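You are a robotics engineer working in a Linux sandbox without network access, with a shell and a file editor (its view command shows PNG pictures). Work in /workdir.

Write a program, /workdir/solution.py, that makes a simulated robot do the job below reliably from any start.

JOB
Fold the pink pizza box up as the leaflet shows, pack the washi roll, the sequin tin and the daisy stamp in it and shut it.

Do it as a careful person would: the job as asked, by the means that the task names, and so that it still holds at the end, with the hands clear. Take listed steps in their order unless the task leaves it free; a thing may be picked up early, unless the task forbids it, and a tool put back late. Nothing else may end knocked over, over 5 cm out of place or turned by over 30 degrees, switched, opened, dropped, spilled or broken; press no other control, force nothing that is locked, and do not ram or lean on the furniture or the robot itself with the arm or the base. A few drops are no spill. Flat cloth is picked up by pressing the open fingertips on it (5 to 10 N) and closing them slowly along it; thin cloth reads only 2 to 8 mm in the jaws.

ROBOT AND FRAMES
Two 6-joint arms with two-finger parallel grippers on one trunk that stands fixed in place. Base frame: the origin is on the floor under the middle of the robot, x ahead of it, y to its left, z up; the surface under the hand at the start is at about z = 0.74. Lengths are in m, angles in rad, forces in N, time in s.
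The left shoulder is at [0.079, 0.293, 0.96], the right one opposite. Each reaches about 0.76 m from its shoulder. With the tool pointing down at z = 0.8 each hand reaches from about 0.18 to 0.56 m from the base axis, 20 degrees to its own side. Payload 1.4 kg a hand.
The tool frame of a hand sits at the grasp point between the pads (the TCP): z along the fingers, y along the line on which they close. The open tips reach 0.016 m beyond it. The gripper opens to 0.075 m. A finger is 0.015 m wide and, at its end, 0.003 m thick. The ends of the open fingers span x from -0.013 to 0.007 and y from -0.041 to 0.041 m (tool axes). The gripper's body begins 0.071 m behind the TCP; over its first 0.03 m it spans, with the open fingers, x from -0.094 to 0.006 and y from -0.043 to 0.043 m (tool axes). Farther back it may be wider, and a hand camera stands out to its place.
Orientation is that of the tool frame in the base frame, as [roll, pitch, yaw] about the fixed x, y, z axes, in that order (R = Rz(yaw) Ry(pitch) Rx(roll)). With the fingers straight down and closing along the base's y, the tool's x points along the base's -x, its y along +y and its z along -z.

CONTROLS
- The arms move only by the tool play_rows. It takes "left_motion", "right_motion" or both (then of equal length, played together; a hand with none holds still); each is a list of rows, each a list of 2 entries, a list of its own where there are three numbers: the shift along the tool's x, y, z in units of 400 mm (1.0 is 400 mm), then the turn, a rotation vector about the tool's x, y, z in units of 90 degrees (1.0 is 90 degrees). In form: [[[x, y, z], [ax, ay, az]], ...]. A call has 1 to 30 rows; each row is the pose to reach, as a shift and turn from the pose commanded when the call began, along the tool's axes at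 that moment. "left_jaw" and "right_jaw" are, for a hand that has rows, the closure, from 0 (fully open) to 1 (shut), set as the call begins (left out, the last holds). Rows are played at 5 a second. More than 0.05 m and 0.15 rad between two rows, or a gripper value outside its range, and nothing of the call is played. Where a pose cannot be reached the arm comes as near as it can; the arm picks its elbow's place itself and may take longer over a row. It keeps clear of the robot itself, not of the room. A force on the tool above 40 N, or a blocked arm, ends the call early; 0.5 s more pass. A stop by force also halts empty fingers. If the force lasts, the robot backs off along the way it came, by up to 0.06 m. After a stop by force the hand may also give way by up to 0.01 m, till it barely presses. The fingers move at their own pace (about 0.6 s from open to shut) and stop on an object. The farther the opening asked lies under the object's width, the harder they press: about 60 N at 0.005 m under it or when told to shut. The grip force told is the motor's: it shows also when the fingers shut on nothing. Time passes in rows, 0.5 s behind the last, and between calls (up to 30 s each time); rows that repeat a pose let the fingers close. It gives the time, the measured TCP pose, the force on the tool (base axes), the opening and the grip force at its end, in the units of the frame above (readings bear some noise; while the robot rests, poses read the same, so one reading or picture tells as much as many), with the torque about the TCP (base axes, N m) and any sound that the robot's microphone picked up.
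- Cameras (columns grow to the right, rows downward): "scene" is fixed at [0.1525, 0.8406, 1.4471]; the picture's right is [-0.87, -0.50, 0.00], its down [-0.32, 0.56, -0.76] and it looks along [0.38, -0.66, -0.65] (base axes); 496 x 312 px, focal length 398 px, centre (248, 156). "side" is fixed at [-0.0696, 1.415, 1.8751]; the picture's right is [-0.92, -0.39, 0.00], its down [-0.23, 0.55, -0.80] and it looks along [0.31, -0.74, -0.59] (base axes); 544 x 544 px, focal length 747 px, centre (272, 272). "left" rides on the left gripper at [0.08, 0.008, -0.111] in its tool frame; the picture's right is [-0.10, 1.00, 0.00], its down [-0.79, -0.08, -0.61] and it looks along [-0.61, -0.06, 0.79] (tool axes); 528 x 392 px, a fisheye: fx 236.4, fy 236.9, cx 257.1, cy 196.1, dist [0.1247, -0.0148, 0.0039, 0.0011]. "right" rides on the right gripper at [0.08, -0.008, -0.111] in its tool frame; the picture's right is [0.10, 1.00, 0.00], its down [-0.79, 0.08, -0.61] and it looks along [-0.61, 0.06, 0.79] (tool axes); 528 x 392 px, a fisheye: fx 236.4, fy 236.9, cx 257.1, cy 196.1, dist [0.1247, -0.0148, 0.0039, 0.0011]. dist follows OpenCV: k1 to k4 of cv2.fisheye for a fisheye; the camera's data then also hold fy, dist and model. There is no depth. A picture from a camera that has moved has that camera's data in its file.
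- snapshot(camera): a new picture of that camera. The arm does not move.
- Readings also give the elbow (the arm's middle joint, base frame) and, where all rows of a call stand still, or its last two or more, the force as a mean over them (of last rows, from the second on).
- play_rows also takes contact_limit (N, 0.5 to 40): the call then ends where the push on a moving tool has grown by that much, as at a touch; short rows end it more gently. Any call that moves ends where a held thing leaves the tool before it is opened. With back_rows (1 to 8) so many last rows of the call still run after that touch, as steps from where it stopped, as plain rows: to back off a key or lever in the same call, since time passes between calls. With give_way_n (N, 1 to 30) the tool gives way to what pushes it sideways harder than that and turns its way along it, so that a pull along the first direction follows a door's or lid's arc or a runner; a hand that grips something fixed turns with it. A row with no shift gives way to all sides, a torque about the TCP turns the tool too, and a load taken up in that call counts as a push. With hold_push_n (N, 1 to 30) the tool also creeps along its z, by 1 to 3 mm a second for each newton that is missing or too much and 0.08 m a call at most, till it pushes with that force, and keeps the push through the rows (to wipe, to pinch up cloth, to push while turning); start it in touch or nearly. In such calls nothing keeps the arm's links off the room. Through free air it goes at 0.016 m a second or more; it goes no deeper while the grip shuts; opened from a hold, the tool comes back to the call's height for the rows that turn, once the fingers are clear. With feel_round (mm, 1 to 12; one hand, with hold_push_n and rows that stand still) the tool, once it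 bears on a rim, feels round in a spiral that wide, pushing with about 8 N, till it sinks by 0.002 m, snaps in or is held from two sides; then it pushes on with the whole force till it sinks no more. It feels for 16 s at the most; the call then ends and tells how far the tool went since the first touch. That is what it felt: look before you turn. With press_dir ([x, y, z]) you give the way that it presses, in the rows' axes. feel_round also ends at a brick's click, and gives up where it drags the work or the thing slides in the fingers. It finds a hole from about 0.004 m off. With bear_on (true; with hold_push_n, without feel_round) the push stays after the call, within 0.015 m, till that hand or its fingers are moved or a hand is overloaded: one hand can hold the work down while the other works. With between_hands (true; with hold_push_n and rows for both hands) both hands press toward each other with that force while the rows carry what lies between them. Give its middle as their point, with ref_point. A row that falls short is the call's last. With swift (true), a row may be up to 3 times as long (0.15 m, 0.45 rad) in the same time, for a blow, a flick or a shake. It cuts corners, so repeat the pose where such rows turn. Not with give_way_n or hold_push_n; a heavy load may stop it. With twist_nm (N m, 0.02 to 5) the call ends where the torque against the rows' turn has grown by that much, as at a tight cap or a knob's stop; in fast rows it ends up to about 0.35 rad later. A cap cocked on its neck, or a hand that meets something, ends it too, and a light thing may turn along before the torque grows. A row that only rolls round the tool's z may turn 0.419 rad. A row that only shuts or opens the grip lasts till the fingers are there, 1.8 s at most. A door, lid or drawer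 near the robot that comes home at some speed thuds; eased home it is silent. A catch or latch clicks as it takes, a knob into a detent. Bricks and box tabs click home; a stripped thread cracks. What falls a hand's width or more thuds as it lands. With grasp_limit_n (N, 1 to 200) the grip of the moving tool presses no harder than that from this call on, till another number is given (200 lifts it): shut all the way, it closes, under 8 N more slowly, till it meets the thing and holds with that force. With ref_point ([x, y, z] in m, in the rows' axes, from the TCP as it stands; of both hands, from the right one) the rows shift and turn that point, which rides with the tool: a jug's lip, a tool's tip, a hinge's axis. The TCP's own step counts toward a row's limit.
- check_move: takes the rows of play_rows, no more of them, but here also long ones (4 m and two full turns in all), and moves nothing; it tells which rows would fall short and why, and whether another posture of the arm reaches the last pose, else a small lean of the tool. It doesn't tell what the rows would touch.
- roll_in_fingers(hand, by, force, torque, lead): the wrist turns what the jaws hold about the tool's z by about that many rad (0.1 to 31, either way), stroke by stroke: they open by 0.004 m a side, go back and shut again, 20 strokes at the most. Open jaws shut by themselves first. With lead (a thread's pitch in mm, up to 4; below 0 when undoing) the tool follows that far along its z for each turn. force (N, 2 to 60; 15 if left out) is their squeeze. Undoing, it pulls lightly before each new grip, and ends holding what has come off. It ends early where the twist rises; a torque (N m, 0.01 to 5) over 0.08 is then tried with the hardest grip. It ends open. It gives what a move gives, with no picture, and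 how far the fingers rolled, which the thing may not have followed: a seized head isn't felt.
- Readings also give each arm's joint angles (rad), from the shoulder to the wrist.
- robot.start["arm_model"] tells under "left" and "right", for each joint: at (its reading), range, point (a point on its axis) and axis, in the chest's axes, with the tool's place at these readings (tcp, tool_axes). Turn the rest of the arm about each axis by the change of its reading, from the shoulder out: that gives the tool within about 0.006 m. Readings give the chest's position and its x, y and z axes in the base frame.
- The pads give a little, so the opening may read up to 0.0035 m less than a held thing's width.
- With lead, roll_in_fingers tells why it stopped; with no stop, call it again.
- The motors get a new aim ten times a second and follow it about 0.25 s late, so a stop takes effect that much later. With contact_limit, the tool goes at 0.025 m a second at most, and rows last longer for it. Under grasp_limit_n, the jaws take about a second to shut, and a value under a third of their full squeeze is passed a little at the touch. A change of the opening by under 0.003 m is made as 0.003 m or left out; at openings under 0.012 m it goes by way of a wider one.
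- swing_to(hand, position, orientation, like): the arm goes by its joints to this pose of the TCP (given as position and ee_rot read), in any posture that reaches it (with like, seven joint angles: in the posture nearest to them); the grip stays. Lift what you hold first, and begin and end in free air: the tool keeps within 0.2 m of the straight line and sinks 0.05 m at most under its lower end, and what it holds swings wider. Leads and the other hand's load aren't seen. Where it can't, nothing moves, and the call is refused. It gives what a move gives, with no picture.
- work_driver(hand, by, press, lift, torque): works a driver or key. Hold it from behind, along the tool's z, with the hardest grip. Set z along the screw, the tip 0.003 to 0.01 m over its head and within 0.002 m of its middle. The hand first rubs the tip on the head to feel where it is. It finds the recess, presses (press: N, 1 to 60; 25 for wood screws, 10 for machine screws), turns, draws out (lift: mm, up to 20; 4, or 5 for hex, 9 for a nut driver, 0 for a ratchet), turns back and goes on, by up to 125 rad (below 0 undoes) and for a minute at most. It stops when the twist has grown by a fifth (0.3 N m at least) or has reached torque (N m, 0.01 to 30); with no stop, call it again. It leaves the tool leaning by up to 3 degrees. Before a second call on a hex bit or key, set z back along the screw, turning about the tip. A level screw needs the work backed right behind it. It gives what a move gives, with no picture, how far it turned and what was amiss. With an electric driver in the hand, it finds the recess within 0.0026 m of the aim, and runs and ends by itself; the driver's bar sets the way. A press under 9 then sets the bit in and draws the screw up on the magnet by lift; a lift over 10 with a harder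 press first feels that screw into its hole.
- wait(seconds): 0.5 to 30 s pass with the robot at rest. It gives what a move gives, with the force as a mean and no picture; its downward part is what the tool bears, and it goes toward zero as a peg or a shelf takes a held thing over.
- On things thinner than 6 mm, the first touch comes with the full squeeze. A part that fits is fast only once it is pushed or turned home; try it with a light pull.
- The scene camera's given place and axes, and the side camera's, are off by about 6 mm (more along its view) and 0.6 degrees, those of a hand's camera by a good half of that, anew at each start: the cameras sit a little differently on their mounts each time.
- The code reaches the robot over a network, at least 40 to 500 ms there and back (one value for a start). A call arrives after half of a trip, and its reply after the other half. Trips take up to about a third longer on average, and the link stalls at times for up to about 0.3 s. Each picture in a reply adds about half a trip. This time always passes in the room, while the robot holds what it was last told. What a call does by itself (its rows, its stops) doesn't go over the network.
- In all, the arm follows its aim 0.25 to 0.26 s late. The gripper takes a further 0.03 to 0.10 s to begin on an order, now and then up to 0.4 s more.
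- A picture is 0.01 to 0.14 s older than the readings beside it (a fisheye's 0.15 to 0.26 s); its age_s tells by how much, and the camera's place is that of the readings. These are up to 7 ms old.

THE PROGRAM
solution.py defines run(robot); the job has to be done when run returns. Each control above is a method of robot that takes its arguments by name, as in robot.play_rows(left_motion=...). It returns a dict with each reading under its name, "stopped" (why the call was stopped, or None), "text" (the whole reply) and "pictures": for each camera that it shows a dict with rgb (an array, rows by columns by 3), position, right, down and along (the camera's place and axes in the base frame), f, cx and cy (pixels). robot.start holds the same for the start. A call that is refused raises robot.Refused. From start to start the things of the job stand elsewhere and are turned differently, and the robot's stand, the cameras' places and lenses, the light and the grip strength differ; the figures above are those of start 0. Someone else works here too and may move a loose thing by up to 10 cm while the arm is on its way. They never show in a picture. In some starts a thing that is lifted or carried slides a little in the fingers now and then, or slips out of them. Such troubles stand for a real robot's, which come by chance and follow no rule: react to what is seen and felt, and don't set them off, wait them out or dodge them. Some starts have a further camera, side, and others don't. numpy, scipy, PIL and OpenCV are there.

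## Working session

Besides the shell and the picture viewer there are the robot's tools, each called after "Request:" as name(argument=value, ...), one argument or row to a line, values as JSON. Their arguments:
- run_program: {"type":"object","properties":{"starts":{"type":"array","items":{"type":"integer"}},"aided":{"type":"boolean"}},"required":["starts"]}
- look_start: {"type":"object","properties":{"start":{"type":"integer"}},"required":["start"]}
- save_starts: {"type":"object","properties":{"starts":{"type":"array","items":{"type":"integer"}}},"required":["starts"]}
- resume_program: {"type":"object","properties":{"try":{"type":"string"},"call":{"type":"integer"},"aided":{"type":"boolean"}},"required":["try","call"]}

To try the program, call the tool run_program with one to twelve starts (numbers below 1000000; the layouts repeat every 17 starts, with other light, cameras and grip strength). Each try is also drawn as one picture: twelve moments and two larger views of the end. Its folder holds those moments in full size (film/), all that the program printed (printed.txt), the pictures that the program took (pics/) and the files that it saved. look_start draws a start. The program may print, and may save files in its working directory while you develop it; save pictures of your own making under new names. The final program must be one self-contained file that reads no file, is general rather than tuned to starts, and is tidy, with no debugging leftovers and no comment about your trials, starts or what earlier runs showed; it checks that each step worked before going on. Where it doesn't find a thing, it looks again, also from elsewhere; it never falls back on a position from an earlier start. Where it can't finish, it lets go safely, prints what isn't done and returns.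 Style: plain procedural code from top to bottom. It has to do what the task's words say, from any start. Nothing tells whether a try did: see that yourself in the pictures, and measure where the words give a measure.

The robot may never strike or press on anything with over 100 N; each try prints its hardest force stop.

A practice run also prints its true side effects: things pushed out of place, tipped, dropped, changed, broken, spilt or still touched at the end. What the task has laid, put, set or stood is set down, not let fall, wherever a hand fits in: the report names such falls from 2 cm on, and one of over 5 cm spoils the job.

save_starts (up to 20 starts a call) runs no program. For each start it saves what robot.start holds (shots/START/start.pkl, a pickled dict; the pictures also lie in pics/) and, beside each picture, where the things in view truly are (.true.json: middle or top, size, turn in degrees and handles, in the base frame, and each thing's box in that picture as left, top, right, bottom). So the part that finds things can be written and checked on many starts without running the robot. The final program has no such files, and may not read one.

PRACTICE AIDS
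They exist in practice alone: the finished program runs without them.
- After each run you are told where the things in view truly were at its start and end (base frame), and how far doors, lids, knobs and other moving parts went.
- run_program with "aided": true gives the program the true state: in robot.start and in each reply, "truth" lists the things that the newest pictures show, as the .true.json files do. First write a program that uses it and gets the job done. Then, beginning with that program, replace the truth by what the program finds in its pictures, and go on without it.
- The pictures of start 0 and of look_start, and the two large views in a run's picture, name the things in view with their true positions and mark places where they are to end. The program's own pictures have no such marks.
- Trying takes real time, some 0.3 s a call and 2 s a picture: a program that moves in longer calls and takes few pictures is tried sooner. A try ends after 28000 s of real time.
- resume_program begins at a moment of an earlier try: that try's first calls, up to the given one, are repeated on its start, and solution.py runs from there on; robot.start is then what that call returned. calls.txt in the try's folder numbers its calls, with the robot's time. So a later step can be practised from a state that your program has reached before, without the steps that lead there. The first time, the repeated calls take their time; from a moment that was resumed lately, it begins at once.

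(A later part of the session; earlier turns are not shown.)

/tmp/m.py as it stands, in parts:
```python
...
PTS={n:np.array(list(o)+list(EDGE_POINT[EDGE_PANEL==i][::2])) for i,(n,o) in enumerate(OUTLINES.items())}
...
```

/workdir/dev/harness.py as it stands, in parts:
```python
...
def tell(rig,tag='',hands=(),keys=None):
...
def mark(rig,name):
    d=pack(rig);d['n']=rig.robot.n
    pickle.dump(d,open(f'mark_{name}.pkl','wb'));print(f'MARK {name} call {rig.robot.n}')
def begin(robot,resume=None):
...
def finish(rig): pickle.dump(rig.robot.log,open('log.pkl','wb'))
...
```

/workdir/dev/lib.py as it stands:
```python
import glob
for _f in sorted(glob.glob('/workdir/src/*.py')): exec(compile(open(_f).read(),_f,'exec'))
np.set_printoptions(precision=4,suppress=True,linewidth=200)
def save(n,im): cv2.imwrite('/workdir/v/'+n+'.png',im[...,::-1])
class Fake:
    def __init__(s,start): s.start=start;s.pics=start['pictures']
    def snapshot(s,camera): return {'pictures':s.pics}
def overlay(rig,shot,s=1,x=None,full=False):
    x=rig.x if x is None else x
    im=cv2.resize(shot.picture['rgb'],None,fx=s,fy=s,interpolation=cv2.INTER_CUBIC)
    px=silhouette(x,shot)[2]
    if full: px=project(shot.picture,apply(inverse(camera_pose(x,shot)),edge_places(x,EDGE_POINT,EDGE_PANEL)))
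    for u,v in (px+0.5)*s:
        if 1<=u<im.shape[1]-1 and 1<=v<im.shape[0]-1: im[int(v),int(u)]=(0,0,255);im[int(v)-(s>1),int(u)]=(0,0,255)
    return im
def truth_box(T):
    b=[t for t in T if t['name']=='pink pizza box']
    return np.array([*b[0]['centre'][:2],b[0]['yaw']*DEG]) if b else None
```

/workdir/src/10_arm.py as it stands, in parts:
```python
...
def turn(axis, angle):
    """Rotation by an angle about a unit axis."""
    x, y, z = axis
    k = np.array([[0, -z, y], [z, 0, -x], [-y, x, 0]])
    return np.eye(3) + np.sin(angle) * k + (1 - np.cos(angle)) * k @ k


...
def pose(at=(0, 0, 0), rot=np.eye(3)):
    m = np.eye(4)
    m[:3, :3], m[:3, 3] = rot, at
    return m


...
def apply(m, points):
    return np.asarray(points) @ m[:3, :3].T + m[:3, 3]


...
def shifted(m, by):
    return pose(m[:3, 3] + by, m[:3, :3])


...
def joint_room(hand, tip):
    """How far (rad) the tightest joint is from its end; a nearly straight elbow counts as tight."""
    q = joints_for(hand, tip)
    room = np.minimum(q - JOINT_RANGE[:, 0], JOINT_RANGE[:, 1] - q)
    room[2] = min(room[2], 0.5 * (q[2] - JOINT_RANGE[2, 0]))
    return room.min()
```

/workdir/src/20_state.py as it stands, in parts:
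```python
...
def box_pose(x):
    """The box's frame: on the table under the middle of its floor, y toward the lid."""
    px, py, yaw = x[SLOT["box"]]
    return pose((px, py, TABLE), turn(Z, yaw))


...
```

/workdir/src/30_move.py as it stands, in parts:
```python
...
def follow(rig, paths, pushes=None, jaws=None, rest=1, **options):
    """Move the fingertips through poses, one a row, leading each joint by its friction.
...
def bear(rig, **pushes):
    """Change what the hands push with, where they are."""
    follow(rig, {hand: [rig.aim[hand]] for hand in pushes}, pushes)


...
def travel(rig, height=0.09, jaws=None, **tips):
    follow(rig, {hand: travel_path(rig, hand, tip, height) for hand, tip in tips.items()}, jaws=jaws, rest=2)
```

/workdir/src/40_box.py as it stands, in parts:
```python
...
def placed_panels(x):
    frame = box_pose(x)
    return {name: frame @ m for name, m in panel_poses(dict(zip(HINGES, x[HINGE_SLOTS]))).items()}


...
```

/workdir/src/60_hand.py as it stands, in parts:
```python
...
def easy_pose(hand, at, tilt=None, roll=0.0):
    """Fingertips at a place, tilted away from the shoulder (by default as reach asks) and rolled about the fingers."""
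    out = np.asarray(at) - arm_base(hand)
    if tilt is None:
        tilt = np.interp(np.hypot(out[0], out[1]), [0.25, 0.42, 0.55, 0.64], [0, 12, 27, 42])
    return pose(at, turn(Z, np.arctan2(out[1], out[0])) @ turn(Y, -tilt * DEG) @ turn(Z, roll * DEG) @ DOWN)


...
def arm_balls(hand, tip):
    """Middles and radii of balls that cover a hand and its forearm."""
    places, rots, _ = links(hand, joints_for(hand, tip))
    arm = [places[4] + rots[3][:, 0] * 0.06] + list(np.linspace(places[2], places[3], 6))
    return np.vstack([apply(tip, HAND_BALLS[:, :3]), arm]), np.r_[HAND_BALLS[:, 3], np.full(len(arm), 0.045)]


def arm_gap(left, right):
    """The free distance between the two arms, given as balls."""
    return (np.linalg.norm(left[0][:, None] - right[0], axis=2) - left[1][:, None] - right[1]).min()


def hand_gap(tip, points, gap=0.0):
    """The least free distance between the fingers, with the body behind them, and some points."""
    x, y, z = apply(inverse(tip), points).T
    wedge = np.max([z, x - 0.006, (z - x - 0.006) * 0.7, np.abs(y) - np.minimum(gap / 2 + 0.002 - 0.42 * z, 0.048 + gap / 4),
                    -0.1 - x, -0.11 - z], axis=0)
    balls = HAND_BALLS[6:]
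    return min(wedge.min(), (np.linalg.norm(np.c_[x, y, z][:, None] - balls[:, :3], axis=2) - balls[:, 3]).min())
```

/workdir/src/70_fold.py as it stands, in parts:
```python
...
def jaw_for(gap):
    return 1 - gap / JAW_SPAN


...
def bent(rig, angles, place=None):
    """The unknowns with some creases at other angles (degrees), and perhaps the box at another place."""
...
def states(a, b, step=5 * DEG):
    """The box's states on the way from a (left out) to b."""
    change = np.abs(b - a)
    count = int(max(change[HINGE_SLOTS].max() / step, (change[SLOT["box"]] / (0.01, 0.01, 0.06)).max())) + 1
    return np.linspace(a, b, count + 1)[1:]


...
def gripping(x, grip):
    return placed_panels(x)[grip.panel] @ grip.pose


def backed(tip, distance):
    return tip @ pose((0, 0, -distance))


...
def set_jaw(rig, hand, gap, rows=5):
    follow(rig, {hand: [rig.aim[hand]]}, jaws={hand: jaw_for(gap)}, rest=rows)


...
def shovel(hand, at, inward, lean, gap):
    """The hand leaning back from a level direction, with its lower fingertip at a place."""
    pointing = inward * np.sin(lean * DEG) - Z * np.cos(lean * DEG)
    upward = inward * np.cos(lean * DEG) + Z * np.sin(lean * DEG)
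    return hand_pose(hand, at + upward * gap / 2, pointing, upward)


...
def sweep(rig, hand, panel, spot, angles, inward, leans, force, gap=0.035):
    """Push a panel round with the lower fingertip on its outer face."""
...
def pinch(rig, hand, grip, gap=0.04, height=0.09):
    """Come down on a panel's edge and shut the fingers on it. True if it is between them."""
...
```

Request:
resume_program(
  try="050_start14",
  call=328,
  aided=true,
)

```text
start 14: the program ran to its end; ended at 902 s after 24 calls; force stops 0; side effects: none; picture: runs/051_start14/film.png
truly, at the start (base frame, m): pink pizza box middle [0.46, 0.279, 0.741], turned -160.0 degrees; washi roll middle [0.593, -0.082, 0.752], turned 99.0 degrees; pink pizza box inside top [0.461, 0.277, 0.743], turned -160.0 degrees; sequin tin middle [0.518, -0.07, 0.752], turned 111.0 degrees; daisy stamp middle [0.45, -0.101, 0.753], turned 91.0 degrees; pink pizza box right back ear middle [0.398, 0.157, 0.741], turned to 0.0 degrees (shut 90.0, open 0.0); pink pizza box right side middle [0.366, 0.244, 0.741], turned to -0.0 degrees (shut 90.0, open 0.0); goods tray middle [0.52, -0.082, 0.746], turned 99.0 degrees; pink pizza box right lid wing middle [0.439, 0.075, 0.741], turned to 0.0 degrees (shut 90.0, open 0.0); pink pizza box right front ear middle [0.333, 0.333, 0.741], turned to -0.0 degrees (shut 90.0, open 0.0); pink pizza box back wall middle [0.492, 0.191, 0.741], turned to -0.0 degrees (shut 90.0, open 0.0); pink pizza box lid flap middle [0.551, 0.03, 0.741], turned to 0.0 degrees (shut 90.0, open 0.0); pink pizza box lid middle [0.522, 0.108, 0.741], turned to 0.0 degrees (shut 90.0, open 0.0); pink pizza box front wall middle [0.428, 0.366, 0.741], turned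 to -0.0 degrees (shut 90.0, open 0.0); pink pizza box wall top middle [0.419, 0.392, 0.741], turned to -0.0 degrees (shut 90.0, open 0.0); pink pizza box inner wall middle [0.41, 0.417, 0.741], turned to 0.0 degrees (shut 90.0, open 0.0)
truly, at the end (base frame, m): pink pizza box middle [0.419, 0.173, 0.741], turned 20.0 degrees; washi roll middle [0.593, -0.082, 0.752], turned 99.0 degrees; pink pizza box inside top [0.418, 0.174, 0.743], turned 20.0 degrees; sequin tin middle [0.518, -0.07, 0.752], turned 111.0 degrees; daisy stamp middle [0.45, -0.101, 0.753], turned 91.0 degrees; pink pizza box left front ear middle [0.397, 0.094, 0.766], turned to 89.6 degrees (shut 90.0, open 0.0); pink pizza box wall top middle [0.442, 0.111, 0.79], turned to 79.8 degrees (shut 90.0, open 0.0); pink pizza box front wall middle [0.443, 0.108, 0.766], turned to 89.5 degrees (shut 90.0, open 0.0); pink pizza box inner wall middle [0.44, 0.114, 0.767], turned to 99.2 degrees (shut 90.0, open 0.0); pink pizza box lid flap middle [0.34, 0.386, 0.825], turned to 86.2 degrees (shut 90.0, open 0.0); pink pizza box left side middle [0.346, 0.146, 0.766], turned to 88.8 degrees (shut 90.0, open 0.0); pink pizza box right lid wing middle [0.427, 0.357, 0.8], turned to 89.8 degrees (shut 90.0, open 0.0); goods tray middle [0.52, -0.082, 0.746], turned 99.0 degrees; pink pizza box lid middle [0.359, 0.336, 0.783], turned to -0.2 degrees (shut 90.0, open 0.0); pink pizza box left lid wing middle [0.292, 0.307, 0.8], turned to 89.0 degrees (shut 90.0, open 0.0); pink pizza box left back ear middle [0.349, 0.218, 0.766], turned to 87.7 degrees (shut 90.0, open 0.0)
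truly, parts that move: pink pizza box right back ear turns from 90 (shut) to 0 (open) degrees: 0 at the start, 0 to 86.3 on the way, 86.1 at the end; pink pizza box right side turns from 90 (shut) to 0 (open) degrees: -0 at the start, -0 to 88.8 on the way, 88.8 at the end; pink pizza box right lid wing turns from 90 (shut) to 0 (open) degrees: 0 at the start, -0.2 to 152.1 on the way, 89.8 at the end; pink pizza box right front ear turns from 90 (shut) to 0 (open) degrees: -0 at the start, -0 to -0 on the way, -0 at the end; pink pizza box back wall turns from 90 (shut) to 0 (open) degrees: -0 at the start, -0 to 43.1 on the way, 21.6 at the end; pink pizza box lid flap turns from 90 (shut) to 0 (open) degrees: 0 at the start, -1.3 to 146.1 on the way, 86.2 at the end; pink pizza box lid turns from 90 (shut) to 0 (open) degrees: 0 at the start, -1.3 to 0 on the way, -0.2 at the end; pink pizza box front wall turns from 90 (shut) to 0 (open) degrees: -0 at the start, -0 to 90.5 on the way, 89.5 at the end
[330 848s] moved Ls=89 Rs=89 fw=90 top=80 bw=43 Lw=89 flap=-1 box 456,228,10 tilt 10 est+1+2+0 |r at -1,-73,29.0 err -0.6,-2.1,-0.6 F [-6 -5  1]
0.4820936639118457 41.04283452608074 10.267978752316212
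[332 848s] looked Ls=89 Rs=89 fw=90 top=80 bw=43 Lw=89 flap=-1 box 456,228,10 tilt 10 est+4+1+0
gap 0.002 58.9
[335 859s] pinched Ls=89 Rs=89 fw=90 top=80 lid=-0 Lw=89 Rw=90 flap=-1 box 456,228,10 tilt 10 est+4+1+0 |l at -0,191,181.0 err -0.1,-1.6,-2.2 F [0 2 3] |r at -3,-71,30.3 err 0.1,-1.5,0.7 F [-4 -6  1]
[337 868s] bent Ls=89 Rs=89 fw=90 top=80 bw=8 lid=-0 Lw=89 Rw=90 flap=146 box 454,224,11 tilt 21 est+3+6-1 |l at -3,195,137.5 err -2.6,2.8,1.5 F [ 2 -1  3] |r at -2,-78,30.2 err -2.0,-1.2,1.3 F [4 4 0]
[339 876s] waited Ls=89 Rs=89 fw=90 top=80 bw=8 lid=-0 Lw=89 Rw=90 flap=146 box 454,223,11 tilt 21 est+3+7-1 |l at -3,195,137.5 err -2.6,2.8,1.5 F [ 2 -1  3] |r at -2,-78,30.2 err -2.0,-1.2,1.3 F [4 4 0]
[340 881s] back Ls=89 Rs=89 fw=90 top=80 lid=-0 Lw=89 Rw=90 flap=86 box 438,183,15 est+2-3+0 |l at 1,223,100.9 err 0.9,3.5,2.4 F [ 3  0 -1] |r at 0,-64,30.8 err 0.5,1.8,1.7 F [-8 -6  2]
[343 885s] free Ls=89 Rs=89 fw=90 top=80 lid=-0 Lw=89 Rw=90 flap=86 box 438,183,15 est+2-3+0 |l at -23,207,129.3 err 0.7,-1.0,1.2 F [ 2  2 -2] |r at 0,-64,30.7 err 0.1,1.3,1.5 F [-7 -5  2]
0.44314868804664725 48.81074843174425
[351 899s] looked Ls=89 fw=90 top=80 lid=-0 Lw=89 Rw=90 flap=86 box 419,173,20 est-0+2+0
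MARK flap call 352
```

```bash
cd /workdir; cat > solution.py <<'E'
import sys; sys.path.insert(0,'/workdir/dev')
from harness import *
def run(robot):
    rig=begin(robot,('051_start14','flap'))
    try: work(rig)
    finally: finish(rig)
K=['Ls','Rs','Lbe','Rbe','fw','bw','lid','Lw','Rw','flap']
def work(rig):
    T=lambda t,h=('left',):tell(rig,t,h,K);robot=rig.robot
    rig.x=bent(rig,{'back wall':21.6})
    B=box_pose(rig.x);inward=-B[:3,1]
    travel(rig,.14,right=easy_pose('right',(.43,-.01,.86),35))
    t=shovel('left',apply(placed_panels(bent(rig,{'back wall':15}))['lid'],(0,.232,-.0014)),inward,50,.06)
    travel(rig,.15,jaws={'left':jaw_for(.06)},left=shifted(t,-inward*.04));go(rig,'left',t,step=.008);T('under')
    sweep(rig,'left','lid',(0,232),{'back wall':55},inward,(50,48),.3,.06);T('55')
    sweep(rig,'left','lid',(0,232),{'back wall':90},inward,(48,48),.5,.045);T('90')
    y=232
    for lid,lean in ((15,(48,48)),(30,(48,40)),(50,(40,30)),(65,(30,25))):
        y-=4
        sweep(rig,'left','lid',(0,y),{'lid':lid},inward,lean,1.5,.03);T('lid%d'%lid)
    robot.snapshot(camera='right');robot.snapshot(camera='scene')
    mark(rig,'lid65')
    for lid in (75,85):
        sweep(rig,'left','lid',(0,y),{'lid':lid},inward,(25,25),1.5,.03);T('lid%d'%lid)
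        robot.snapshot(camera='right')
E
```

```text
(no output)
```

Request:
resume_program(
  try="051_start14",
  call=352,
  aided=true,
)

```text
start 14: the program ran to its end; ended at 928 s after 15 calls; force stops 0; side effects: none; picture: runs/052_start14/film.png
truly, at the start (base frame, m): pink pizza box middle [0.46, 0.279, 0.741], turned -160.0 degrees; washi roll middle [0.593, -0.082, 0.752], turned 99.0 degrees; pink pizza box inside top [0.461, 0.277, 0.743], turned -160.0 degrees; sequin tin middle [0.518, -0.07, 0.752], turned 111.0 degrees; daisy stamp middle [0.45, -0.101, 0.753], turned 91.0 degrees; pink pizza box right back ear middle [0.398, 0.157, 0.741], turned to 0.0 degrees (shut 90.0, open 0.0); pink pizza box right side middle [0.366, 0.244, 0.741], turned to -0.0 degrees (shut 90.0, open 0.0); goods tray middle [0.52, -0.082, 0.746], turned 99.0 degrees; pink pizza box right lid wing middle [0.439, 0.075, 0.741], turned to 0.0 degrees (shut 90.0, open 0.0); pink pizza box right front ear middle [0.333, 0.333, 0.741], turned to -0.0 degrees (shut 90.0, open 0.0); pink pizza box back wall middle [0.492, 0.191, 0.741], turned to -0.0 degrees (shut 90.0, open 0.0); pink pizza box lid flap middle [0.551, 0.03, 0.741], turned to 0.0 degrees (shut 90.0, open 0.0); pink pizza box lid middle [0.522, 0.108, 0.741], turned to 0.0 degrees (shut 90.0, open 0.0); pink pizza box front wall middle [0.428, 0.366, 0.741], turned to -0.0 degrees (shut 90.0, open 0.0); pink pizza box wall top middle [0.419, 0.392, 0.741], turned to -0.0 degrees (shut 90.0, open 0.0); pink pizza box inner wall middle [0.41, 0.417, 0.741], turned to 0.0 degrees (shut 90.0, open 0.0)
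truly, at the end (base frame, m): pink pizza box middle [0.432, 0.133, 0.741], turned 20.0 degrees; washi roll middle [0.593, -0.082, 0.752], turned 99.0 degrees; pink pizza box inside top [0.432, 0.135, 0.743], turned 20.0 degrees; sequin tin middle [0.518, -0.07, 0.752], turned 111.0 degrees; daisy stamp middle [0.45, -0.101, 0.753], turned 91.0 degrees; pink pizza box wall top middle [0.455, 0.071, 0.79], turned to 79.8 degrees (shut 90.0, open 0.0); pink pizza box inner wall middle [0.453, 0.075, 0.767], turned to 99.2 degrees (shut 90.0, open 0.0); pink pizza box left side middle [0.36, 0.107, 0.766], turned to 88.8 degrees (shut 90.0, open 0.0); pink pizza box left back ear middle [0.363, 0.179, 0.766], turned to 87.6 degrees (shut 90.0, open 0.0); pink pizza box front wall middle [0.456, 0.068, 0.766], turned to 89.5 degrees (shut 90.0, open 0.0); pink pizza box right back ear middle [0.457, 0.214, 0.766], turned to 86.0 degrees (shut 90.0, open 0.0); pink pizza box right side middle [0.505, 0.159, 0.766], turned to 88.8 degrees (shut 90.0, open 0.0); pink pizza box right front ear middle [0.5, 0.087, 0.766], turned to 89.6 degrees (shut 90.0, open 0.0); pink pizza box back wall middle [0.402, 0.219, 0.751], turned to 22.9 degrees (shut 90.0, open 0.0); pink pizza box lid middle [0.374, 0.296, 0.785], turned to -0.1 degrees (shut 90.0, open 0.0); goods tray middle [0.52, -0.082, 0.746], turned 99.0 degrees
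truly, parts that move: pink pizza box right back ear turns from 90 (shut) to 0 (open) degrees: 0 at the start, 0 to 86.1 on the way, 86 at the end; pink pizza box right side turns from 90 (shut) to 0 (open) degrees: -0 at the start, -0 to 88.8 on the way, 88.8 at the end; pink pizza box right lid wing turns from 90 (shut) to 0 (open) degrees: 0 at the start, 0 to 89.8 on the way, 89.8 at the end; pink pizza box right front ear turns from 90 (shut) to 0 (open) degrees: -0 at the start, -0 to 89.7 on the way, 89.6 at the end; pink pizza box back wall turns from 90 (shut) to 0 (open) degrees: -0 at the start, -0 to 42.7 on the way, 22.9 at the end; pink pizza box lid flap turns from 90 (shut) to 0 (open) degrees: 0 at the start, -1.3 to 146.1 on the way, 86.5 at the end; pink pizza box lid turns from 90 (shut) to 0 (open) degrees: 0 at the start, -0.2 to 0 on the way, -0.1 at the end; pink pizza box front wall turns from 90 (shut) to 0 (open) degrees: -0 at the start, -0 to 90.1 on the way, 89.5 at the end
[355 912s] under Ls=89 fw=90 lid=-0 Lw=89 Rw=90 flap=86 box 432,134,20 est-13+41+0 |l at -0,207,65.0 err -0.3,-0.7,0.1 F [ 4  2 -2]
[356 914s] 55 Ls=89 fw=90 lid=-0 Lw=89 Rw=90 flap=86 box 432,133,20 est-13+42+0 |l at 1,142,157.9 err 0.6,-1.9,1.8 F [3 1 0]
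[357 917s] 90 Ls=89 fw=90 lid=-0 Lw=89 Rw=90 flap=86 box 432,133,20 est-13+42+0 |l at -0,53,181.2 err -0.1,-2.5,0.4 F [4 1 0]
[358 918s] lid15 Lbe=88 Rbe=86 fw=90 bw=23 lid=-0 Lw=89 Rw=90 box 432,133,20 est-13+42+0 |l at 0,28,167.4 err 0.3,-3.5,-0.4 F [2 0 2]
[359 920s] lid30 Ls=89 Lbe=88 Rbe=86 fw=90 bw=23 lid=-0 Lw=89 box 432,133,20 est-13+42+0 |l at -2,2,150.0 err -2.3,-3.4,-2.1 F [-4  2  0]
[360 922s] lid50 Ls=89 Rs=89 Lbe=88 Rbe=86 fw=90 bw=23 lid=-0 box 432,133,20 est-13+42+0 |l at -2,-23,119.9 err -1.8,-1.8,-4.0 F [-4  2 -1]
[361 924s] lid65 Ls=89 Rs=89 Lbe=88 Rbe=86 fw=90 bw=23 lid=-0 box 432,133,20 est-13+42+0 |l at -3,-33,93.3 err -2.5,0.8,-5.2 F [-5  3  0]
MARK lid65 call 363
[364 926s] lid75 Ls=89 Rs=89 Lbe=88 Rbe=86 fw=90 bw=23 lid=-0 box 432,133,20 est-13+42+0 |l at -1,-38,77.0 err -1.3,1.2,-5.4 F [1 1 2]
[366 928s] lid85 Ls=89 Rs=89 Lbe=88 Rbe=86 fw=90 bw=23 lid=-0 box 432,133,20 est-13+42+0 |l at -1,-41,59.3 err -1.4,2.3,-6.3 F [0 0 1]
```

```bash
cd /workdir; python3 - <<'E'
s=open('solution.py').read()
s=s.replace("{'back wall':15}))['lid'],(0,.232,-.0014)),inward,50,.06)","{'back wall':18}))['lid'],(0,.238,-.0014)),inward,53,.072)")
s=s.replace("jaws={'left':jaw_for(.06)},left=shifted(t,-inward*.04))","jaws={'left':jaw_for(.072)},left=shifted(backed(t,.02),-inward*.04))")
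s=s.replace("(50,48),.3,.06)","(53,48),.3,.072)")
open('solution.py','w').write(s)
E
```

```text
(no output)
```

Request:
resume_program(
  try="051_start14",
  call=352,
  aided=true,
)

```text
start 14: the program ran to its end; ended at 928 s after 15 calls; force stops 0; side effects: goods tray was pushed out of place; swap box lid is still touched; swap box flap is still touched; picture: runs/053_start14/film.png
truly, at the start (base frame, m): pink pizza box middle [0.46, 0.279, 0.741], turned -160.0 degrees; washi roll middle [0.593, -0.082, 0.752], turned 99.0 degrees; pink pizza box inside top [0.461, 0.277, 0.743], turned -160.0 degrees; sequin tin middle [0.518, -0.07, 0.752], turned 111.0 degrees; daisy stamp middle [0.45, -0.101, 0.753], turned 91.0 degrees; pink pizza box right back ear middle [0.398, 0.157, 0.741], turned to 0.0 degrees (shut 90.0, open 0.0); pink pizza box right side middle [0.366, 0.244, 0.741], turned to -0.0 degrees (shut 90.0, open 0.0); goods tray middle [0.52, -0.082, 0.746], turned 99.0 degrees; pink pizza box right lid wing middle [0.439, 0.075, 0.741], turned to 0.0 degrees (shut 90.0, open 0.0); pink pizza box right front ear middle [0.333, 0.333, 0.741], turned to -0.0 degrees (shut 90.0, open 0.0); pink pizza box back wall middle [0.492, 0.191, 0.741], turned to -0.0 degrees (shut 90.0, open 0.0); pink pizza box lid flap middle [0.551, 0.03, 0.741], turned to 0.0 degrees (shut 90.0, open 0.0); pink pizza box lid middle [0.522, 0.108, 0.741], turned to 0.0 degrees (shut 90.0, open 0.0); pink pizza box front wall middle [0.428, 0.366, 0.741], turned to -0.0 degrees (shut 90.0, open 0.0); pink pizza box wall top middle [0.419, 0.392, 0.741], turned to -0.0 degrees (shut 90.0, open 0.0); pink pizza box inner wall middle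 [0.41, 0.417, 0.741], turned to 0.0 degrees (shut 90.0, open 0.0)
truly, at the end (base frame, m): pink pizza box middle [0.499, -0.063, 0.743], turned 19.0 degrees; washi roll middle [0.634, -0.176, 0.752], turned 109.0 degrees; pink pizza box inside top [0.499, -0.061, 0.744], turned 19.0 degrees; sequin tin middle [0.558, -0.176, 0.752], turned 121.0 degrees; daisy stamp middle [0.497, -0.219, 0.753], turned 101.0 degrees; pink pizza box lid flap middle [0.428, 0.142, 0.804], turned to 144.5 degrees (shut 90.0, open 0.0); pink pizza box lid middle [0.442, 0.103, 0.778], turned to -0.4 degrees (shut 90.0, open 0.0); pink pizza box left lid wing middle [0.375, 0.076, 0.798], turned to 89.0 degrees (shut 90.0, open 0.0); pink pizza box right lid wing middle [0.511, 0.124, 0.795], turned to 89.8 degrees (shut 90.0, open 0.0); pink pizza box left back ear middle [0.43, -0.016, 0.768], turned to 87.4 degrees (shut 90.0, open 0.0); pink pizza box left side middle [0.427, -0.088, 0.768], turned to 88.8 degrees (shut 90.0, open 0.0); pink pizza box back wall middle [0.469, 0.024, 0.75], turned to 19.1 degrees (shut 90.0, open 0.0); pink pizza box right back ear middle [0.525, 0.018, 0.766], turned to 85.8 degrees (shut 90.0, open 0.0); pink pizza box wall top middle [0.522, -0.125, 0.792], turned to 79.8 degrees (shut 90.0, open 0.0); pink pizza box left front ear middle [0.477, -0.141, 0.768], turned to 89.6 degrees (shut 90.0, open 0.0); pink pizza box inner wall middle [0.52, -0.121, 0.769], turned to 99.2 degrees (shut 90.0, open 0.0)
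truly, parts that move: pink pizza box right back ear turns from 90 (shut) to 0 (open) degrees: 0 at the start, 0 to 85.8 on the way, 85.8 at the end; pink pizza box right side turns from 90 (shut) to 0 (open) degrees: -0 at the start, -0 to 88.8 on the way, 88.8 at the end; pink pizza box right lid wing turns from 90 (shut) to 0 (open) degrees: 0 at the start, 0 to 89.8 on the way, 89.8 at the end; pink pizza box right front ear turns from 90 (shut) to 0 (open) degrees: -0 at the start, -0 to -0 on the way, -0 at the end; pink pizza box back wall turns from 90 (shut) to 0 (open) degrees: -0 at the start, -0 to 38.9 on the way, 19.1 at the end; pink pizza box lid flap turns from 90 (shut) to 0 (open) degrees: 0 at the start, 0 to 144.5 on the way, 144.5 at the end; pink pizza box lid turns from 90 (shut) to 0 (open) degrees: 0 at the start, -2 to 2.8 on the way, -0.4 at the end; pink pizza box front wall turns from 90 (shut) to 0 (open) degrees: -0 at the start, -0 to 89.5 on the way, 89.5 at the end
[355 912s] under Lbe=88 fw=90 bw=22 lid=-0 Lw=89 Rw=90 flap=86 box 419,173,20 est-0+2+0 |l at -1,207,80.6 err -1.5,-1.1,-0.1 F [ 4  2 -2]
[356 914s] 55 Ls=89 fw=90 bw=31 lid=0 Lw=89 Rw=90 flap=86 box 428,145,19 tilt 10 est-9+30+1 |l at 0,138,161.5 err 0.2,-1.7,1.0 F [5 2 0]
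[357 917s] 90 Ls=89 Lbe=88 fw=90 bw=32 lid=1 Lw=89 Rw=90 flap=86 box 454,72,19 tilt 16 est-35+103+1 |l at -0,53,181.0 err -0.5,-2.1,0.2 F [5 0 1]
[358 918s] lid15 Ls=89 Lbe=88 fw=90 bw=25 lid=-2 Lw=89 Rw=90 flap=97 box 463,30,18 tilt 17 est-44+145+2 |l at -2,30,165.7 err -2.0,-2.4,-2.1 F [1 1 2]
[359 920s] lid30 Ls=89 Lbe=88 fw=90 bw=39 lid=1 Lw=89 Rw=90 flap=98 box 467,14,18 tilt 6 est-48+161+2 |l at -3,3,149.1 err -3.5,-2.5,-3.0 F [-4  2  0]
[360 922s] lid50 Ls=89 Lbe=87 fw=90 bw=39 lid=3 Lw=89 Rw=90 flap=114 box 482,-19,18 tilt 1 est-63+194+2 |l at -1,-22,119.6 err -1.4,-0.6,-4.3 F [-5  3  0]
[361 924s] lid65 Ls=89 Lbe=87 Rbe=86 bw=30 lid=1 Lw=89 Rw=90 flap=130 box 489,-44,19 tilt 1 est-70+219+1 |l at -3,-31,92.8 err -2.8,2.0,-5.8 F [-5  4  1]
MARK lid65 call 363
[364 926s] lid75 Ls=89 Lbe=87 Rbe=86 bw=24 lid=0 Lw=89 Rw=90 flap=137 box 495,-55,19 tilt 1 est-76+230+1 |l at -3,-35,75.9 err -2.5,4.4,-6.5 F [1 1 2]
[366 928s] lid85 Ls=89 Lbe=87 Rbe=86 bw=19 lid=-0 Lw=89 Rw=90 flap=144 box 499,-63,19 tilt 1 est-80+238+1 |l at -3,-37,58.2 err -2.6,5.5,-7.3 F [0 1 1]
```

```bash
cd /workdir; cat > /tmp/c.py <<'E'
exec(open('/tmp/m.py').read().split("if __name__=='__main__':\n    A")[0])
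def RG(at,z,tilt): return pose((at*MM,-(.0692+(z-1.4)*MM),.0033),np.array([np.cross(Z,Y),Z,Y]).T@turn(Y,-tilt*DEG))
base={'left wing':89,'right wing':89,'flap':87,'back wall':91}
for place in [(.44,.17,31),(.42,.17,45)]:
 for at,z,tilt in [(0,30,28),(-25,36,28),(-35,39,28),(-45,39,20),(-45,36,10)]:
  line=''
  for lid in (0,20,30,40,50,60):
    x=bent(rig,{**base,'lid':lid},(place[0],place[1],place[2]*DEG));PP=placed_panels(x);r=PP['front wall']@RG(at,z,tilt);B=box_pose(x)
    m=shovel('left',apply(PP['lid'],(.025,.215,0)),-B[:3,1],50-lid*.2,.0)
    P=np.vstack([apply(PP[n],PTS[n]) for n in ('lid','flap','left wing')])
    line+=' | %3d %3d %.1f'%(hand_gap(r,P,.009)*1e3,arm_gap(arm_balls('left',m),arm_balls('right',r))*1e3,joint_room('left',m))
  S=apply(PP['left side'],PTS['left side'])
  print(place,at,z,tilt,'side %d room %.2f'%(hand_gap(r,S,.03)*1e3,joint_room('right',r)),line)
E
python3 /tmp/c.py
```

```text
(0.44, 0.17, 31) 0 30 28 side 52 room 0.32  |  41  69 0.7 |   1  35 0.8 | -12  19 0.9 | -23   5 0.8 | -26  -4 0.8 | -22  -6 0.8
(0.44, 0.17, 31) -25 36 28 side 33 room 0.44  |  41  73 0.7 |   1  41 0.8 | -13  26 0.9 | -23  14 0.8 | -24   7 0.8 | -20   7 0.8
(0.44, 0.17, 31) -35 39 28 side 25 room 0.48  |  41  76 0.7 |   1  45 0.8 | -13  31 0.9 | -22  20 0.8 | -23  14 0.8 | -19  14 0.8
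(0.44, 0.17, 31) -45 39 20 side 19 room 0.36  |  41  75 0.7 |   1  43 0.8 | -13  28 0.9 | -21  17 0.8 | -23  10 0.8 | -18   9 0.8
(0.44, 0.17, 31) -45 36 10 side 22 room -0.09  |  41  72 0.7 |   1  39 0.8 | -13  22 0.9 | -22   8 0.8 | -24  -1 0.8 | -19  -5 0.8
(0.42, 0.17, 45) 0 30 28 side 52 room 0.32  |  41  69 0.6 |   1  35 0.7 | -12  19 0.8 | -23   5 0.8 | -26  -4 0.9 | -22  -6 0.9
(0.42, 0.17, 45) -25 36 28 side 33 room 0.45  |  41  73 0.6 |   1  41 0.7 | -13  26 0.8 | -23  14 0.8 | -24   7 0.9 | -20   7 0.9
(0.42, 0.17, 45) -35 39 28 side 25 room 0.49  |  41  76 0.6 |   1  45 0.7 | -13  31 0.8 | -22  20 0.8 | -23  14 0.9 | -19  14 0.9
(0.42, 0.17, 45) -45 39 20 side 19 room 0.36  |  41  75 0.6 |   1  43 0.7 | -13  28 0.8 | -21  17 0.8 | -23  10 0.9 | -18   9 0.9
(0.42, 0.17, 45) -45 36 10 side 22 room -0.09  |  41  72 0.6 |   1  39 0.7 | -13  22 0.8 | -22   8 0.8 | -24  -1 0.9 | -19  -5 0.9
```

```bash
cd /workdir; cat > solution.py <<'E'
import sys; sys.path.insert(0,'/workdir/dev')
from harness import *
def run(robot):
    rig=begin(robot,('051_start14','flap'))
    try: work(rig)
    finally: finish(rig)
K=['Ls','Rs','Lbe','Rbe','fw','bw','lid','Lw','Rw','flap']
FRONT=SimpleNamespace(panel='front wall',pose=pose((-.025,-.102,.0033),np.array([np.cross(Z,Y),Z,Y]).T@turn(Y,-28*DEG)))
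def both(rig,grips,angles,place=None):
    goal=bent(rig,angles,None if place is None else (place[0],place[1],place[2]*DEG));xs=states(rig.x,goal,4*DEG)
    follow(rig,{h:[gripping(x,g) for x in xs] for h,g in grips.items()},rest=2);rig.x=goal
def work(rig):
    T=lambda t,h=('left',):tell(rig,t,h,K);robot=rig.robot
    rig.x=bent(rig,{'back wall':21.6})
    pinch(rig,'right',FRONT);both(rig,{'right':FRONT},{},(.44,.19,25))
    B=box_pose(rig.x);inward=-B[:3,1]
    t=shovel('left',apply(placed_panels(bent(rig,{'back wall':18}))['lid'],(0.02,.238,-.0014)),inward,53,.072)
    travel(rig,.15,jaws={'left':jaw_for(.072)},left=shifted(backed(t,.02),-inward*.04));go(rig,'left',t,step=.008);T('under')
    sweep(rig,'left','lid',(20,230),{'back wall':55},inward,(53,48),.3,.072);T('55')
    sweep(rig,'left','lid',(20,226),{'back wall':90},inward,(48,48),.5,.04);T('90')
    sweep(rig,'left','lid',(20,222),{'lid':19},inward,(48,48),1.5,.03);T('lid19')
    bear(rig,left=rig.push['left']-1.0*Z)
    set_jaw(rig,'right',.035,3);T('loose')
    go(rig,'right',backed(rig.aim['right'],.028),step=.01)
    go(rig,'right',shifted(rig.aim['right'],inward*.08),step=.015);T('away')
    mark(rig,'lid19')
    y=222
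    for lid,lean in ((35,(48,40)),(50,(40,30)),(65,(30,25))):
        y-=2
        sweep(rig,'left','lid',(20,y),{'lid':lid},inward,lean,1.5,.03);T('lid%d'%lid)
    travel(rig,.09,jaws={'right':1},right=shovel('right',apply(B,(0,-.11,.064)),-inward,50,0))
    robot.snapshot(camera='right');robot.snapshot(camera='scene')
    mark(rig,'lid65')
E
```

```text
(no output)
```

Request:
resume_program(
  try="051_start14",
  call=352,
  aided=true,
)

```text
start 14: the program crashed; ended at 935 s after 15 calls; force stops 0; side effects: swap box front is still touched; swap box lid is still touched; swap box flap is still touched; picture: runs/054_start14/film.png
truly, at the start (base frame, m): pink pizza box middle [0.46, 0.279, 0.741], turned -160.0 degrees; washi roll middle [0.593, -0.082, 0.752], turned 99.0 degrees; pink pizza box inside top [0.461, 0.277, 0.743], turned -160.0 degrees; sequin tin middle [0.518, -0.07, 0.752], turned 111.0 degrees; daisy stamp middle [0.45, -0.101, 0.753], turned 91.0 degrees; pink pizza box right back ear middle [0.398, 0.157, 0.741], turned to 0.0 degrees (shut 90.0, open 0.0); pink pizza box right side middle [0.366, 0.244, 0.741], turned to -0.0 degrees (shut 90.0, open 0.0); goods tray middle [0.52, -0.082, 0.746], turned 99.0 degrees; pink pizza box right lid wing middle [0.439, 0.075, 0.741], turned to 0.0 degrees (shut 90.0, open 0.0); pink pizza box right front ear middle [0.333, 0.333, 0.741], turned to -0.0 degrees (shut 90.0, open 0.0); pink pizza box back wall middle [0.492, 0.191, 0.741], turned to -0.0 degrees (shut 90.0, open 0.0); pink pizza box lid flap middle [0.551, 0.03, 0.741], turned to 0.0 degrees (shut 90.0, open 0.0); pink pizza box lid middle [0.522, 0.108, 0.741], turned to 0.0 degrees (shut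 90.0, open 0.0); pink pizza box front wall middle [0.428, 0.366, 0.741], turned to -0.0 degrees (shut 90.0, open 0.0); pink pizza box wall top middle [0.419, 0.392, 0.741], turned to -0.0 degrees (shut 90.0, open 0.0); pink pizza box inner wall middle [0.41, 0.417, 0.741], turned to 0.0 degrees (shut 90.0, open 0.0)
truly, at the end (base frame, m): pink pizza box middle [0.485, 0.077, 0.753], turned 20.0 degrees; washi roll middle [0.593, -0.082, 0.752], turned 99.0 degrees; pink pizza box inside top [0.484, 0.079, 0.754], turned 20.0 degrees; sequin tin middle [0.518, -0.07, 0.752], turned 111.0 degrees; daisy stamp middle [0.45, -0.101, 0.753], turned 91.0 degrees; pink pizza box left front ear middle [0.46, 0.004, 0.788], turned to 89.6 degrees (shut 90.0, open 0.0); pink pizza box lid flap middle [0.443, 0.192, 0.893], turned to 142.6 degrees (shut 90.0, open 0.0); pink pizza box lid middle [0.447, 0.182, 0.845], turned to -10.0 degrees (shut 90.0, open 0.0); pink pizza box wall top middle [0.504, 0.024, 0.812], turned to 81.6 degrees (shut 90.0, open 0.0); pink pizza box inner wall middle [0.504, 0.023, 0.788], turned to 97.4 degrees (shut 90.0, open 0.0); pink pizza box front wall middle [0.506, 0.017, 0.788], turned to 89.5 degrees (shut 90.0, open 0.0); pink pizza box right lid wing middle [0.52, 0.192, 0.855], turned to 89.7 degrees (shut 90.0, open 0.0); pink pizza box left side middle [0.411, 0.055, 0.777], turned to 88.9 degrees (shut 90.0, open 0.0); pink pizza box left lid wing middle [0.384, 0.143, 0.855], turned to 89.0 degrees (shut 90.0, open 0.0); pink pizza box back wall middle [0.459, 0.148, 0.765], turned to 82.6 degrees (shut 90.0, open 0.0); pink pizza box right back ear middle [0.508, 0.159, 0.766], turned to 89.0 degrees (shut 90.0, open 0.0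)
truly, parts that move: pink pizza box right back ear turns from 90 (shut) to 0 (open) degrees: 0 at the start, 0 to 89 on the way, 89 at the end; pink pizza box right side turns from 90 (shut) to 0 (open) degrees: -0 at the start, -0 to 88.9 on the way, 88.9 at the end; pink pizza box right lid wing turns from 90 (shut) to 0 (open) degrees: 0 at the start, 0 to 89.8 on the way, 89.7 at the end; pink pizza box right front ear turns from 90 (shut) to 0 (open) degrees: -0 at the start, -0 to -0 on the way, -0 at the end; pink pizza box back wall turns from 90 (shut) to 0 (open) degrees: -0 at the start, -0 to 82.6 on the way, 82.6 at the end; pink pizza box lid flap turns from 90 (shut) to 0 (open) degrees: 0 at the start, 0 to 142.6 on the way, 142.6 at the end; pink pizza box lid turns from 90 (shut) to 0 (open) degrees: 0 at the start, -41 to 3.6 on the way, -10 at the end; pink pizza box front wall turns from 90 (shut) to 0 (open) degrees: -0 at the start, -0 to 90.6 on the way, 89.5 at the end
gap 0.0086 59.6
[358 918s] under Ls=89 Rs=89 Lbe=88 fw=90 lid=-0 Lw=89 Rw=90 flap=86 box 440,190,25 est+0+0+0 |l at 19,208,79.1 err -1.3,-0.8,-1.6 F [ 4  2 -3]
[359 920s] 55 Ls=89 Rs=89 Lbe=88 fw=90 lid=4 Lw=89 Rw=90 flap=86 box 440,190,25 est+0+0+0 |l at 19,137,157.2 err -0.8,-1.1,-1.6 F [ 3  2 -1]
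[360 923s] 90 Ls=89 Rs=89 Lbe=90 fw=90 lid=-24 Lw=89 Rw=90 flap=86 box 454,174,25 est-14+16+0 |l at 25,77,168.2 err 4.9,19.8,-4.7 F [5 8 5]
[361 924s] lid19 Ls=89 Rs=89 Lbe=101 fw=91 lid=-33 Lw=89 Rw=90 flap=100 box 470,152,23 tilt 1 est-30+38+2 |l at 34,65,157.3 err 13.8,38.5,-2.7 F [ 1 18 15]
[363 927s] loose Ls=89 Rs=89 Lbe=106 fw=90 lid=-41 Lw=89 Rw=90 flap=107 box 477,129,22 est-37+61+3 |l at 33,53,149.3 err 13.3,26.1,-10.6 F [ 1 11 10]
[365 931s] away Ls=89 Rs=89 Lbe=88 fw=90 lid=-24 Lw=89 Rw=90 flap=108 box 477,82,21 tilt 8 est-37+108+4 |l at 24,35,144.5 err 3.7,8.7,-15.4 F [1 3 1]
MARK lid19 call 365
[366 933s] lid35 Ls=89 Lbe=90 fw=90 lid=-33 Lw=89 Rw=90 flap=109 box 485,72,20 tilt 9 est-45+118+5 |l at 25,6,148.5 err 5.2,6.1,4.6 F [-4  6  5]
   [367] ['stopped: stopped in row 5 (left hand): the held thing left the tool; the commanded pose is now the measured one', 'stopped in row 5 (left hand): the held thing left the tool; the commanded pose is now the measured one']
Traceback (most recent call last):
  File "solution.py", line 5, in run
    try: work(rig)
         ~~~~^^^^^
  File "solution.py", line 30, in work
    sweep(rig,'left','lid',(20,y),{'lid':lid},inward,lean,1.5,.03);T('lid%d'%lid)
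    ~~~~~^^^^^^^^^^^^^^^^^^^^^^^^^^^^^^^^^^^^^^^^^^^^^^^^^^^^^^^^^
  File "/workdir/src/70_fold.py", line 121, in sweep
    follow(rig, {hand: path}, {hand: pushes}, {hand: jaw_for(gap)})
    ~~~~~~^^^^^^^^^^^^^^^^^^^^^^^^^^^^^^^^^^^^^^^^^^^^^^^^^^^^^^^^^
  File "/workdir/src/30_move.py", line 70, in follow
    play(rig, orders, jaws, **options)
    ~~~~^^^^^^^^^^^^^^^^^^^^^^^^^^^^^^
  File "/workdir/src/30_move.py", line 42, in play
    raise (Slip if "left the tool" in cause else Trouble)(f"a move ended early: {cause}")
lib.Slip: a move ended early: stopped in row 5 (left hand): the held thing left the tool; the commanded pose is now the measured one
```

```bash
cd /workdir; python3 - <<'E'
s=open('solution.py').read()
a=s.index("    t=shovel('left'");b=s.index("    bear(rig,left")
s=s[:a]+'''    rig.x=bent(rig,{'back wall':11})
    t=shovel('left',apply(placed_panels(rig.x)['lid'],(0.02,.226,-.0014)),inward,53,0)
    travel(rig,.15,jaws={'left':1},left=shifted(t,-inward*.05));go(rig,'left',t,step=.008);T('under')
    sweep(rig,'left','lid',(20,228),{'back wall':55},inward,(53,50),.3,0);T('55')
    sweep(rig,'left','lid',(20,226),{'back wall':90},inward,(50,50),.5,0);T('90')
    sweep(rig,'left','lid',(20,222),{'lid':19},inward,(50,48),1.5,0);T('lid19')
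'''+s[b:]
s=s.replace("lean,1.5,.03)","lean,1.5,0)")
open('solution.py','w').write(s)
E
```

```text
(no output)
```

Request:
resume_program(
  try="051_start14",
  call=352,
  aided=true,
)

```text
start 14: the program ran to its end; ended at 944 s after 19 calls; force stops 0; side effects: swap box roll is still touched; swap box lid is still touched; swap box flap is still touched; picture: runs/055_start14/film.png
truly, at the start (base frame, m): pink pizza box middle [0.46, 0.279, 0.741], turned -160.0 degrees; washi roll middle [0.593, -0.082, 0.752], turned 99.0 degrees; pink pizza box inside top [0.461, 0.277, 0.743], turned -160.0 degrees; sequin tin middle [0.518, -0.07, 0.752], turned 111.0 degrees; daisy stamp middle [0.45, -0.101, 0.753], turned 91.0 degrees; pink pizza box right back ear middle [0.398, 0.157, 0.741], turned to 0.0 degrees (shut 90.0, open 0.0); pink pizza box right side middle [0.366, 0.244, 0.741], turned to -0.0 degrees (shut 90.0, open 0.0); goods tray middle [0.52, -0.082, 0.746], turned 99.0 degrees; pink pizza box right lid wing middle [0.439, 0.075, 0.741], turned to 0.0 degrees (shut 90.0, open 0.0); pink pizza box right front ear middle [0.333, 0.333, 0.741], turned to -0.0 degrees (shut 90.0, open 0.0); pink pizza box back wall middle [0.492, 0.191, 0.741], turned to -0.0 degrees (shut 90.0, open 0.0); pink pizza box lid flap middle [0.551, 0.03, 0.741], turned to 0.0 degrees (shut 90.0, open 0.0); pink pizza box lid middle [0.522, 0.108, 0.741], turned to 0.0 degrees (shut 90.0, open 0.0); pink pizza box front wall middle [0.428, 0.366, 0.741], turned to -0.0 degrees (shut 90.0, open 0.0); pink pizza box wall top middle [0.419, 0.392, 0.741], turned to -0.0 degrees (shut 90.0, open 0.0); pink pizza box inner wall middle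 [0.41, 0.417, 0.741], turned to 0.0 degrees (shut 90.0, open 0.0)
truly, at the end (base frame, m): pink pizza box middle [0.502, 0.067, 0.741], turned 12.0 degrees; washi roll middle [0.593, -0.082, 0.752], turned 99.0 degrees; pink pizza box inside top [0.501, 0.068, 0.743], turned 12.0 degrees; sequin tin middle [0.518, -0.07, 0.752], turned 111.0 degrees; daisy stamp middle [0.45, -0.102, 0.753], turned 91.0 degrees; pink pizza box lid middle [0.48, 0.17, 0.847], turned to 10.2 degrees (shut 90.0, open 0.0); pink pizza box left side middle [0.426, 0.051, 0.766], turned to 89.2 degrees (shut 90.0, open 0.0); pink pizza box left lid wing middle [0.412, 0.139, 0.854], turned to 89.0 degrees (shut 90.0, open 0.0); pink pizza box lid flap middle [0.48, 0.169, 0.915], turned to 86.2 degrees (shut 90.0, open 0.0); pink pizza box back wall middle [0.485, 0.144, 0.763], turned to 64.8 degrees (shut 90.0, open 0.0); pink pizza box right lid wing middle [0.554, 0.169, 0.854], turned to 89.7 degrees (shut 90.0, open 0.0); pink pizza box left front ear middle [0.468, -0.007, 0.766], turned to 90.1 degrees (shut 90.0, open 0.0); pink pizza box left back ear middle [0.439, 0.122, 0.766], turned to 87.7 degrees (shut 90.0, open 0.0); pink pizza box right back ear middle [0.537, 0.142, 0.766], turned to 87.7 degrees (shut 90.0, open 0.0); pink pizza box wall top middle [0.515, 0.003, 0.789], turned to 89.6 degrees (shut 90.0, open 0.0); pink pizza box inner wall middle [0.514, 0.006, 0.766], turned to 89.5 degrees (shut 90.0, open 0.0)
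truly, parts that move: pink pizza box right back ear turns from 90 (shut) to 0 (open) degrees: 0 at the start, 0 to 87.7 on the way, 87.7 at the end; pink pizza box right side turns from 90 (shut) to 0 (open) degrees: -0 at the start, -0 to 88.8 on the way, 88.8 at the end; pink pizza box right lid wing turns from 90 (shut) to 0 (open) degrees: 0 at the start, 0 to 89.8 on the way, 89.7 at the end; pink pizza box right front ear turns from 90 (shut) to 0 (open) degrees: -0 at the start, -0 to -0 on the way, -0 at the end; pink pizza box back wall turns from 90 (shut) to 0 (open) degrees: -0 at the start, -0 to 90.5 on the way, 64.8 at the end; pink pizza box lid flap turns from 90 (shut) to 0 (open) degrees: 0 at the start, 0 to 86.2 on the way, 86.2 at the end; pink pizza box lid turns from 90 (shut) to 0 (open) degrees: 0 at the start, -0.3 to 19.3 on the way, 10.2 at the end; pink pizza box front wall turns from 90 (shut) to 0 (open) degrees: -0 at the start, -0 to 90.3 on the way, 89.5 at the end
gap 0.0086 59.6
[358 918s] under Ls=89 Rs=89 Lbe=88 fw=90 lid=-0 Lw=89 Rw=90 flap=86 box 440,191,25 est+0-1+0 |l at 18,222,28.1 err -2.0,-1.1,-1.6 F [ 3  2 -3]
[359 921s] 55 Ls=89 Rs=89 Lbe=88 fw=90 lid=4 Lw=89 Rw=90 flap=86 box 440,190,25 est+0+0+0 |l at 20,161,130.2 err -0.3,-0.9,-0.3 F [ 4  3 -1]
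[360 924s] 90 Ls=89 Rs=89 Lbe=89 fw=90 lid=8 Lw=89 Rw=90 flap=86 box 440,190,25 est+0+0+0 |l at 19,70,157.8 err -0.7,-0.6,-0.2 F [ 5  2 -1]
[361 925s] lid19 Ls=89 Rs=89 fw=90 bw=90 lid=19 Lw=89 Rw=90 flap=86 box 442,188,25 est-2+2+0 |l at 19,35,147.0 err -1.5,-1.6,-1.8 F [-2  3  2]
[363 929s] loose Ls=89 Lbe=89 fw=90 bw=86 lid=12 Lw=89 Rw=90 flap=86 box 458,184,16 tilt 10 est-18+6+9 |l at 20,35,143.9 err -0.1,-1.2,-4.9 F [-2  1  1]
[365 932s] away Ls=89 Rs=89 Lbe=88 fw=90 lid=8 Lw=89 Rw=90 flap=86 box 477,97,11 tilt 4 est-37+93+14 |l at 20,35,143.7 err 0.1,-1.4,-5.1 F [-1  2  2]
MARK lid19 call 365
[366 934s] lid35 Ls=89 Rs=89 Lbe=88 fw=90 lid=9 Lw=89 Rw=90 flap=86 box 480,90,10 est-40+100+15 |l at 18,9,131.6 err -1.7,-2.1,-2.6 F [-5  2  0]
[367 936s] lid50 Ls=89 Lbe=88 fw=90 bw=59 lid=8 Lw=89 Rw=90 flap=86 box 492,56,10 est-52+134+15 |l at 18,-9,110.9 err -2.2,-1.4,-4.2 F [-5  3  0]
[368 938s] lid65 Ls=89 Lbe=88 fw=90 bw=63 lid=9 Lw=89 Rw=90 flap=86 box 492,56,9 est-52+134+16 |l at 18,-19,86.4 err -2.4,0.7,-5.8 F [-5  3  0]
MARK lid65 call 371
```

```bash
cd /workdir; cat > solution.py <<'E'
import sys; sys.path.insert(0,'/workdir/dev')
from harness import *
def run(robot):
    rig=begin(robot,('051_start14','flap'))
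    try: work(rig)
    finally: finish(rig)
K=['Ls','Rs','Lbe','Rbe','fw','top','bw','lid','Lw','Rw','flap']
def work(rig):
    T=lambda t,h=('left','right'):tell(rig,t,h,K);robot=rig.robot
    B=box_pose(rig.x);inward=-B[:3,1]
    S=lambda y,z,lean=50:shovel('right',apply(B,(0,y*MM,z*MM)),-inward,lean,0)
    travel(rig,.09,jaws={'right':1},right=S(-62,62))
    go(rig,'right',S(-62,51),step=.003);bear(rig,right=-6*Z);bear(rig,right=-12*Z-3*inward);T('clamped',['right'])
    rig.x=bent(rig,{'back wall':11})
    t=shovel('left',apply(placed_panels(rig.x)['lid'],(0,.226,-.0014)),inward,53,0)
    travel(rig,.15,jaws={'left':1},left=shifted(t,-inward*.05));go(rig,'left',t,step=.008)
    sweep(rig,'left','lid',(0,228),{'back wall':55},inward,(53,50),.3,0);T('55')
    sweep(rig,'left','lid',(0,226),{'back wall':90},inward,(50,50),.5,0);T('90')
    y=226
    for lid,lean in ((19,(50,48)),(35,(48,42)),(55,(42,35))):
        y-=2
        sweep(rig,'left','lid',(0,y),{'lid':lid},inward,lean,1.5,0);T('lid%d'%lid)
    bear(rig,right=-5*Z);bear(rig,right=NO_PUSH);go(rig,'right',S(-70,60),S(-100,70),step=.008);T('off')
    sweep(rig,'left','lid',(0,y),{'lid':69},inward,(35,30),1.5,0);T('lid69')
    robot.snapshot(camera='right');robot.snapshot(camera='scene')
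    mark(rig,'lid69')
E
```

```text
(no output)
```

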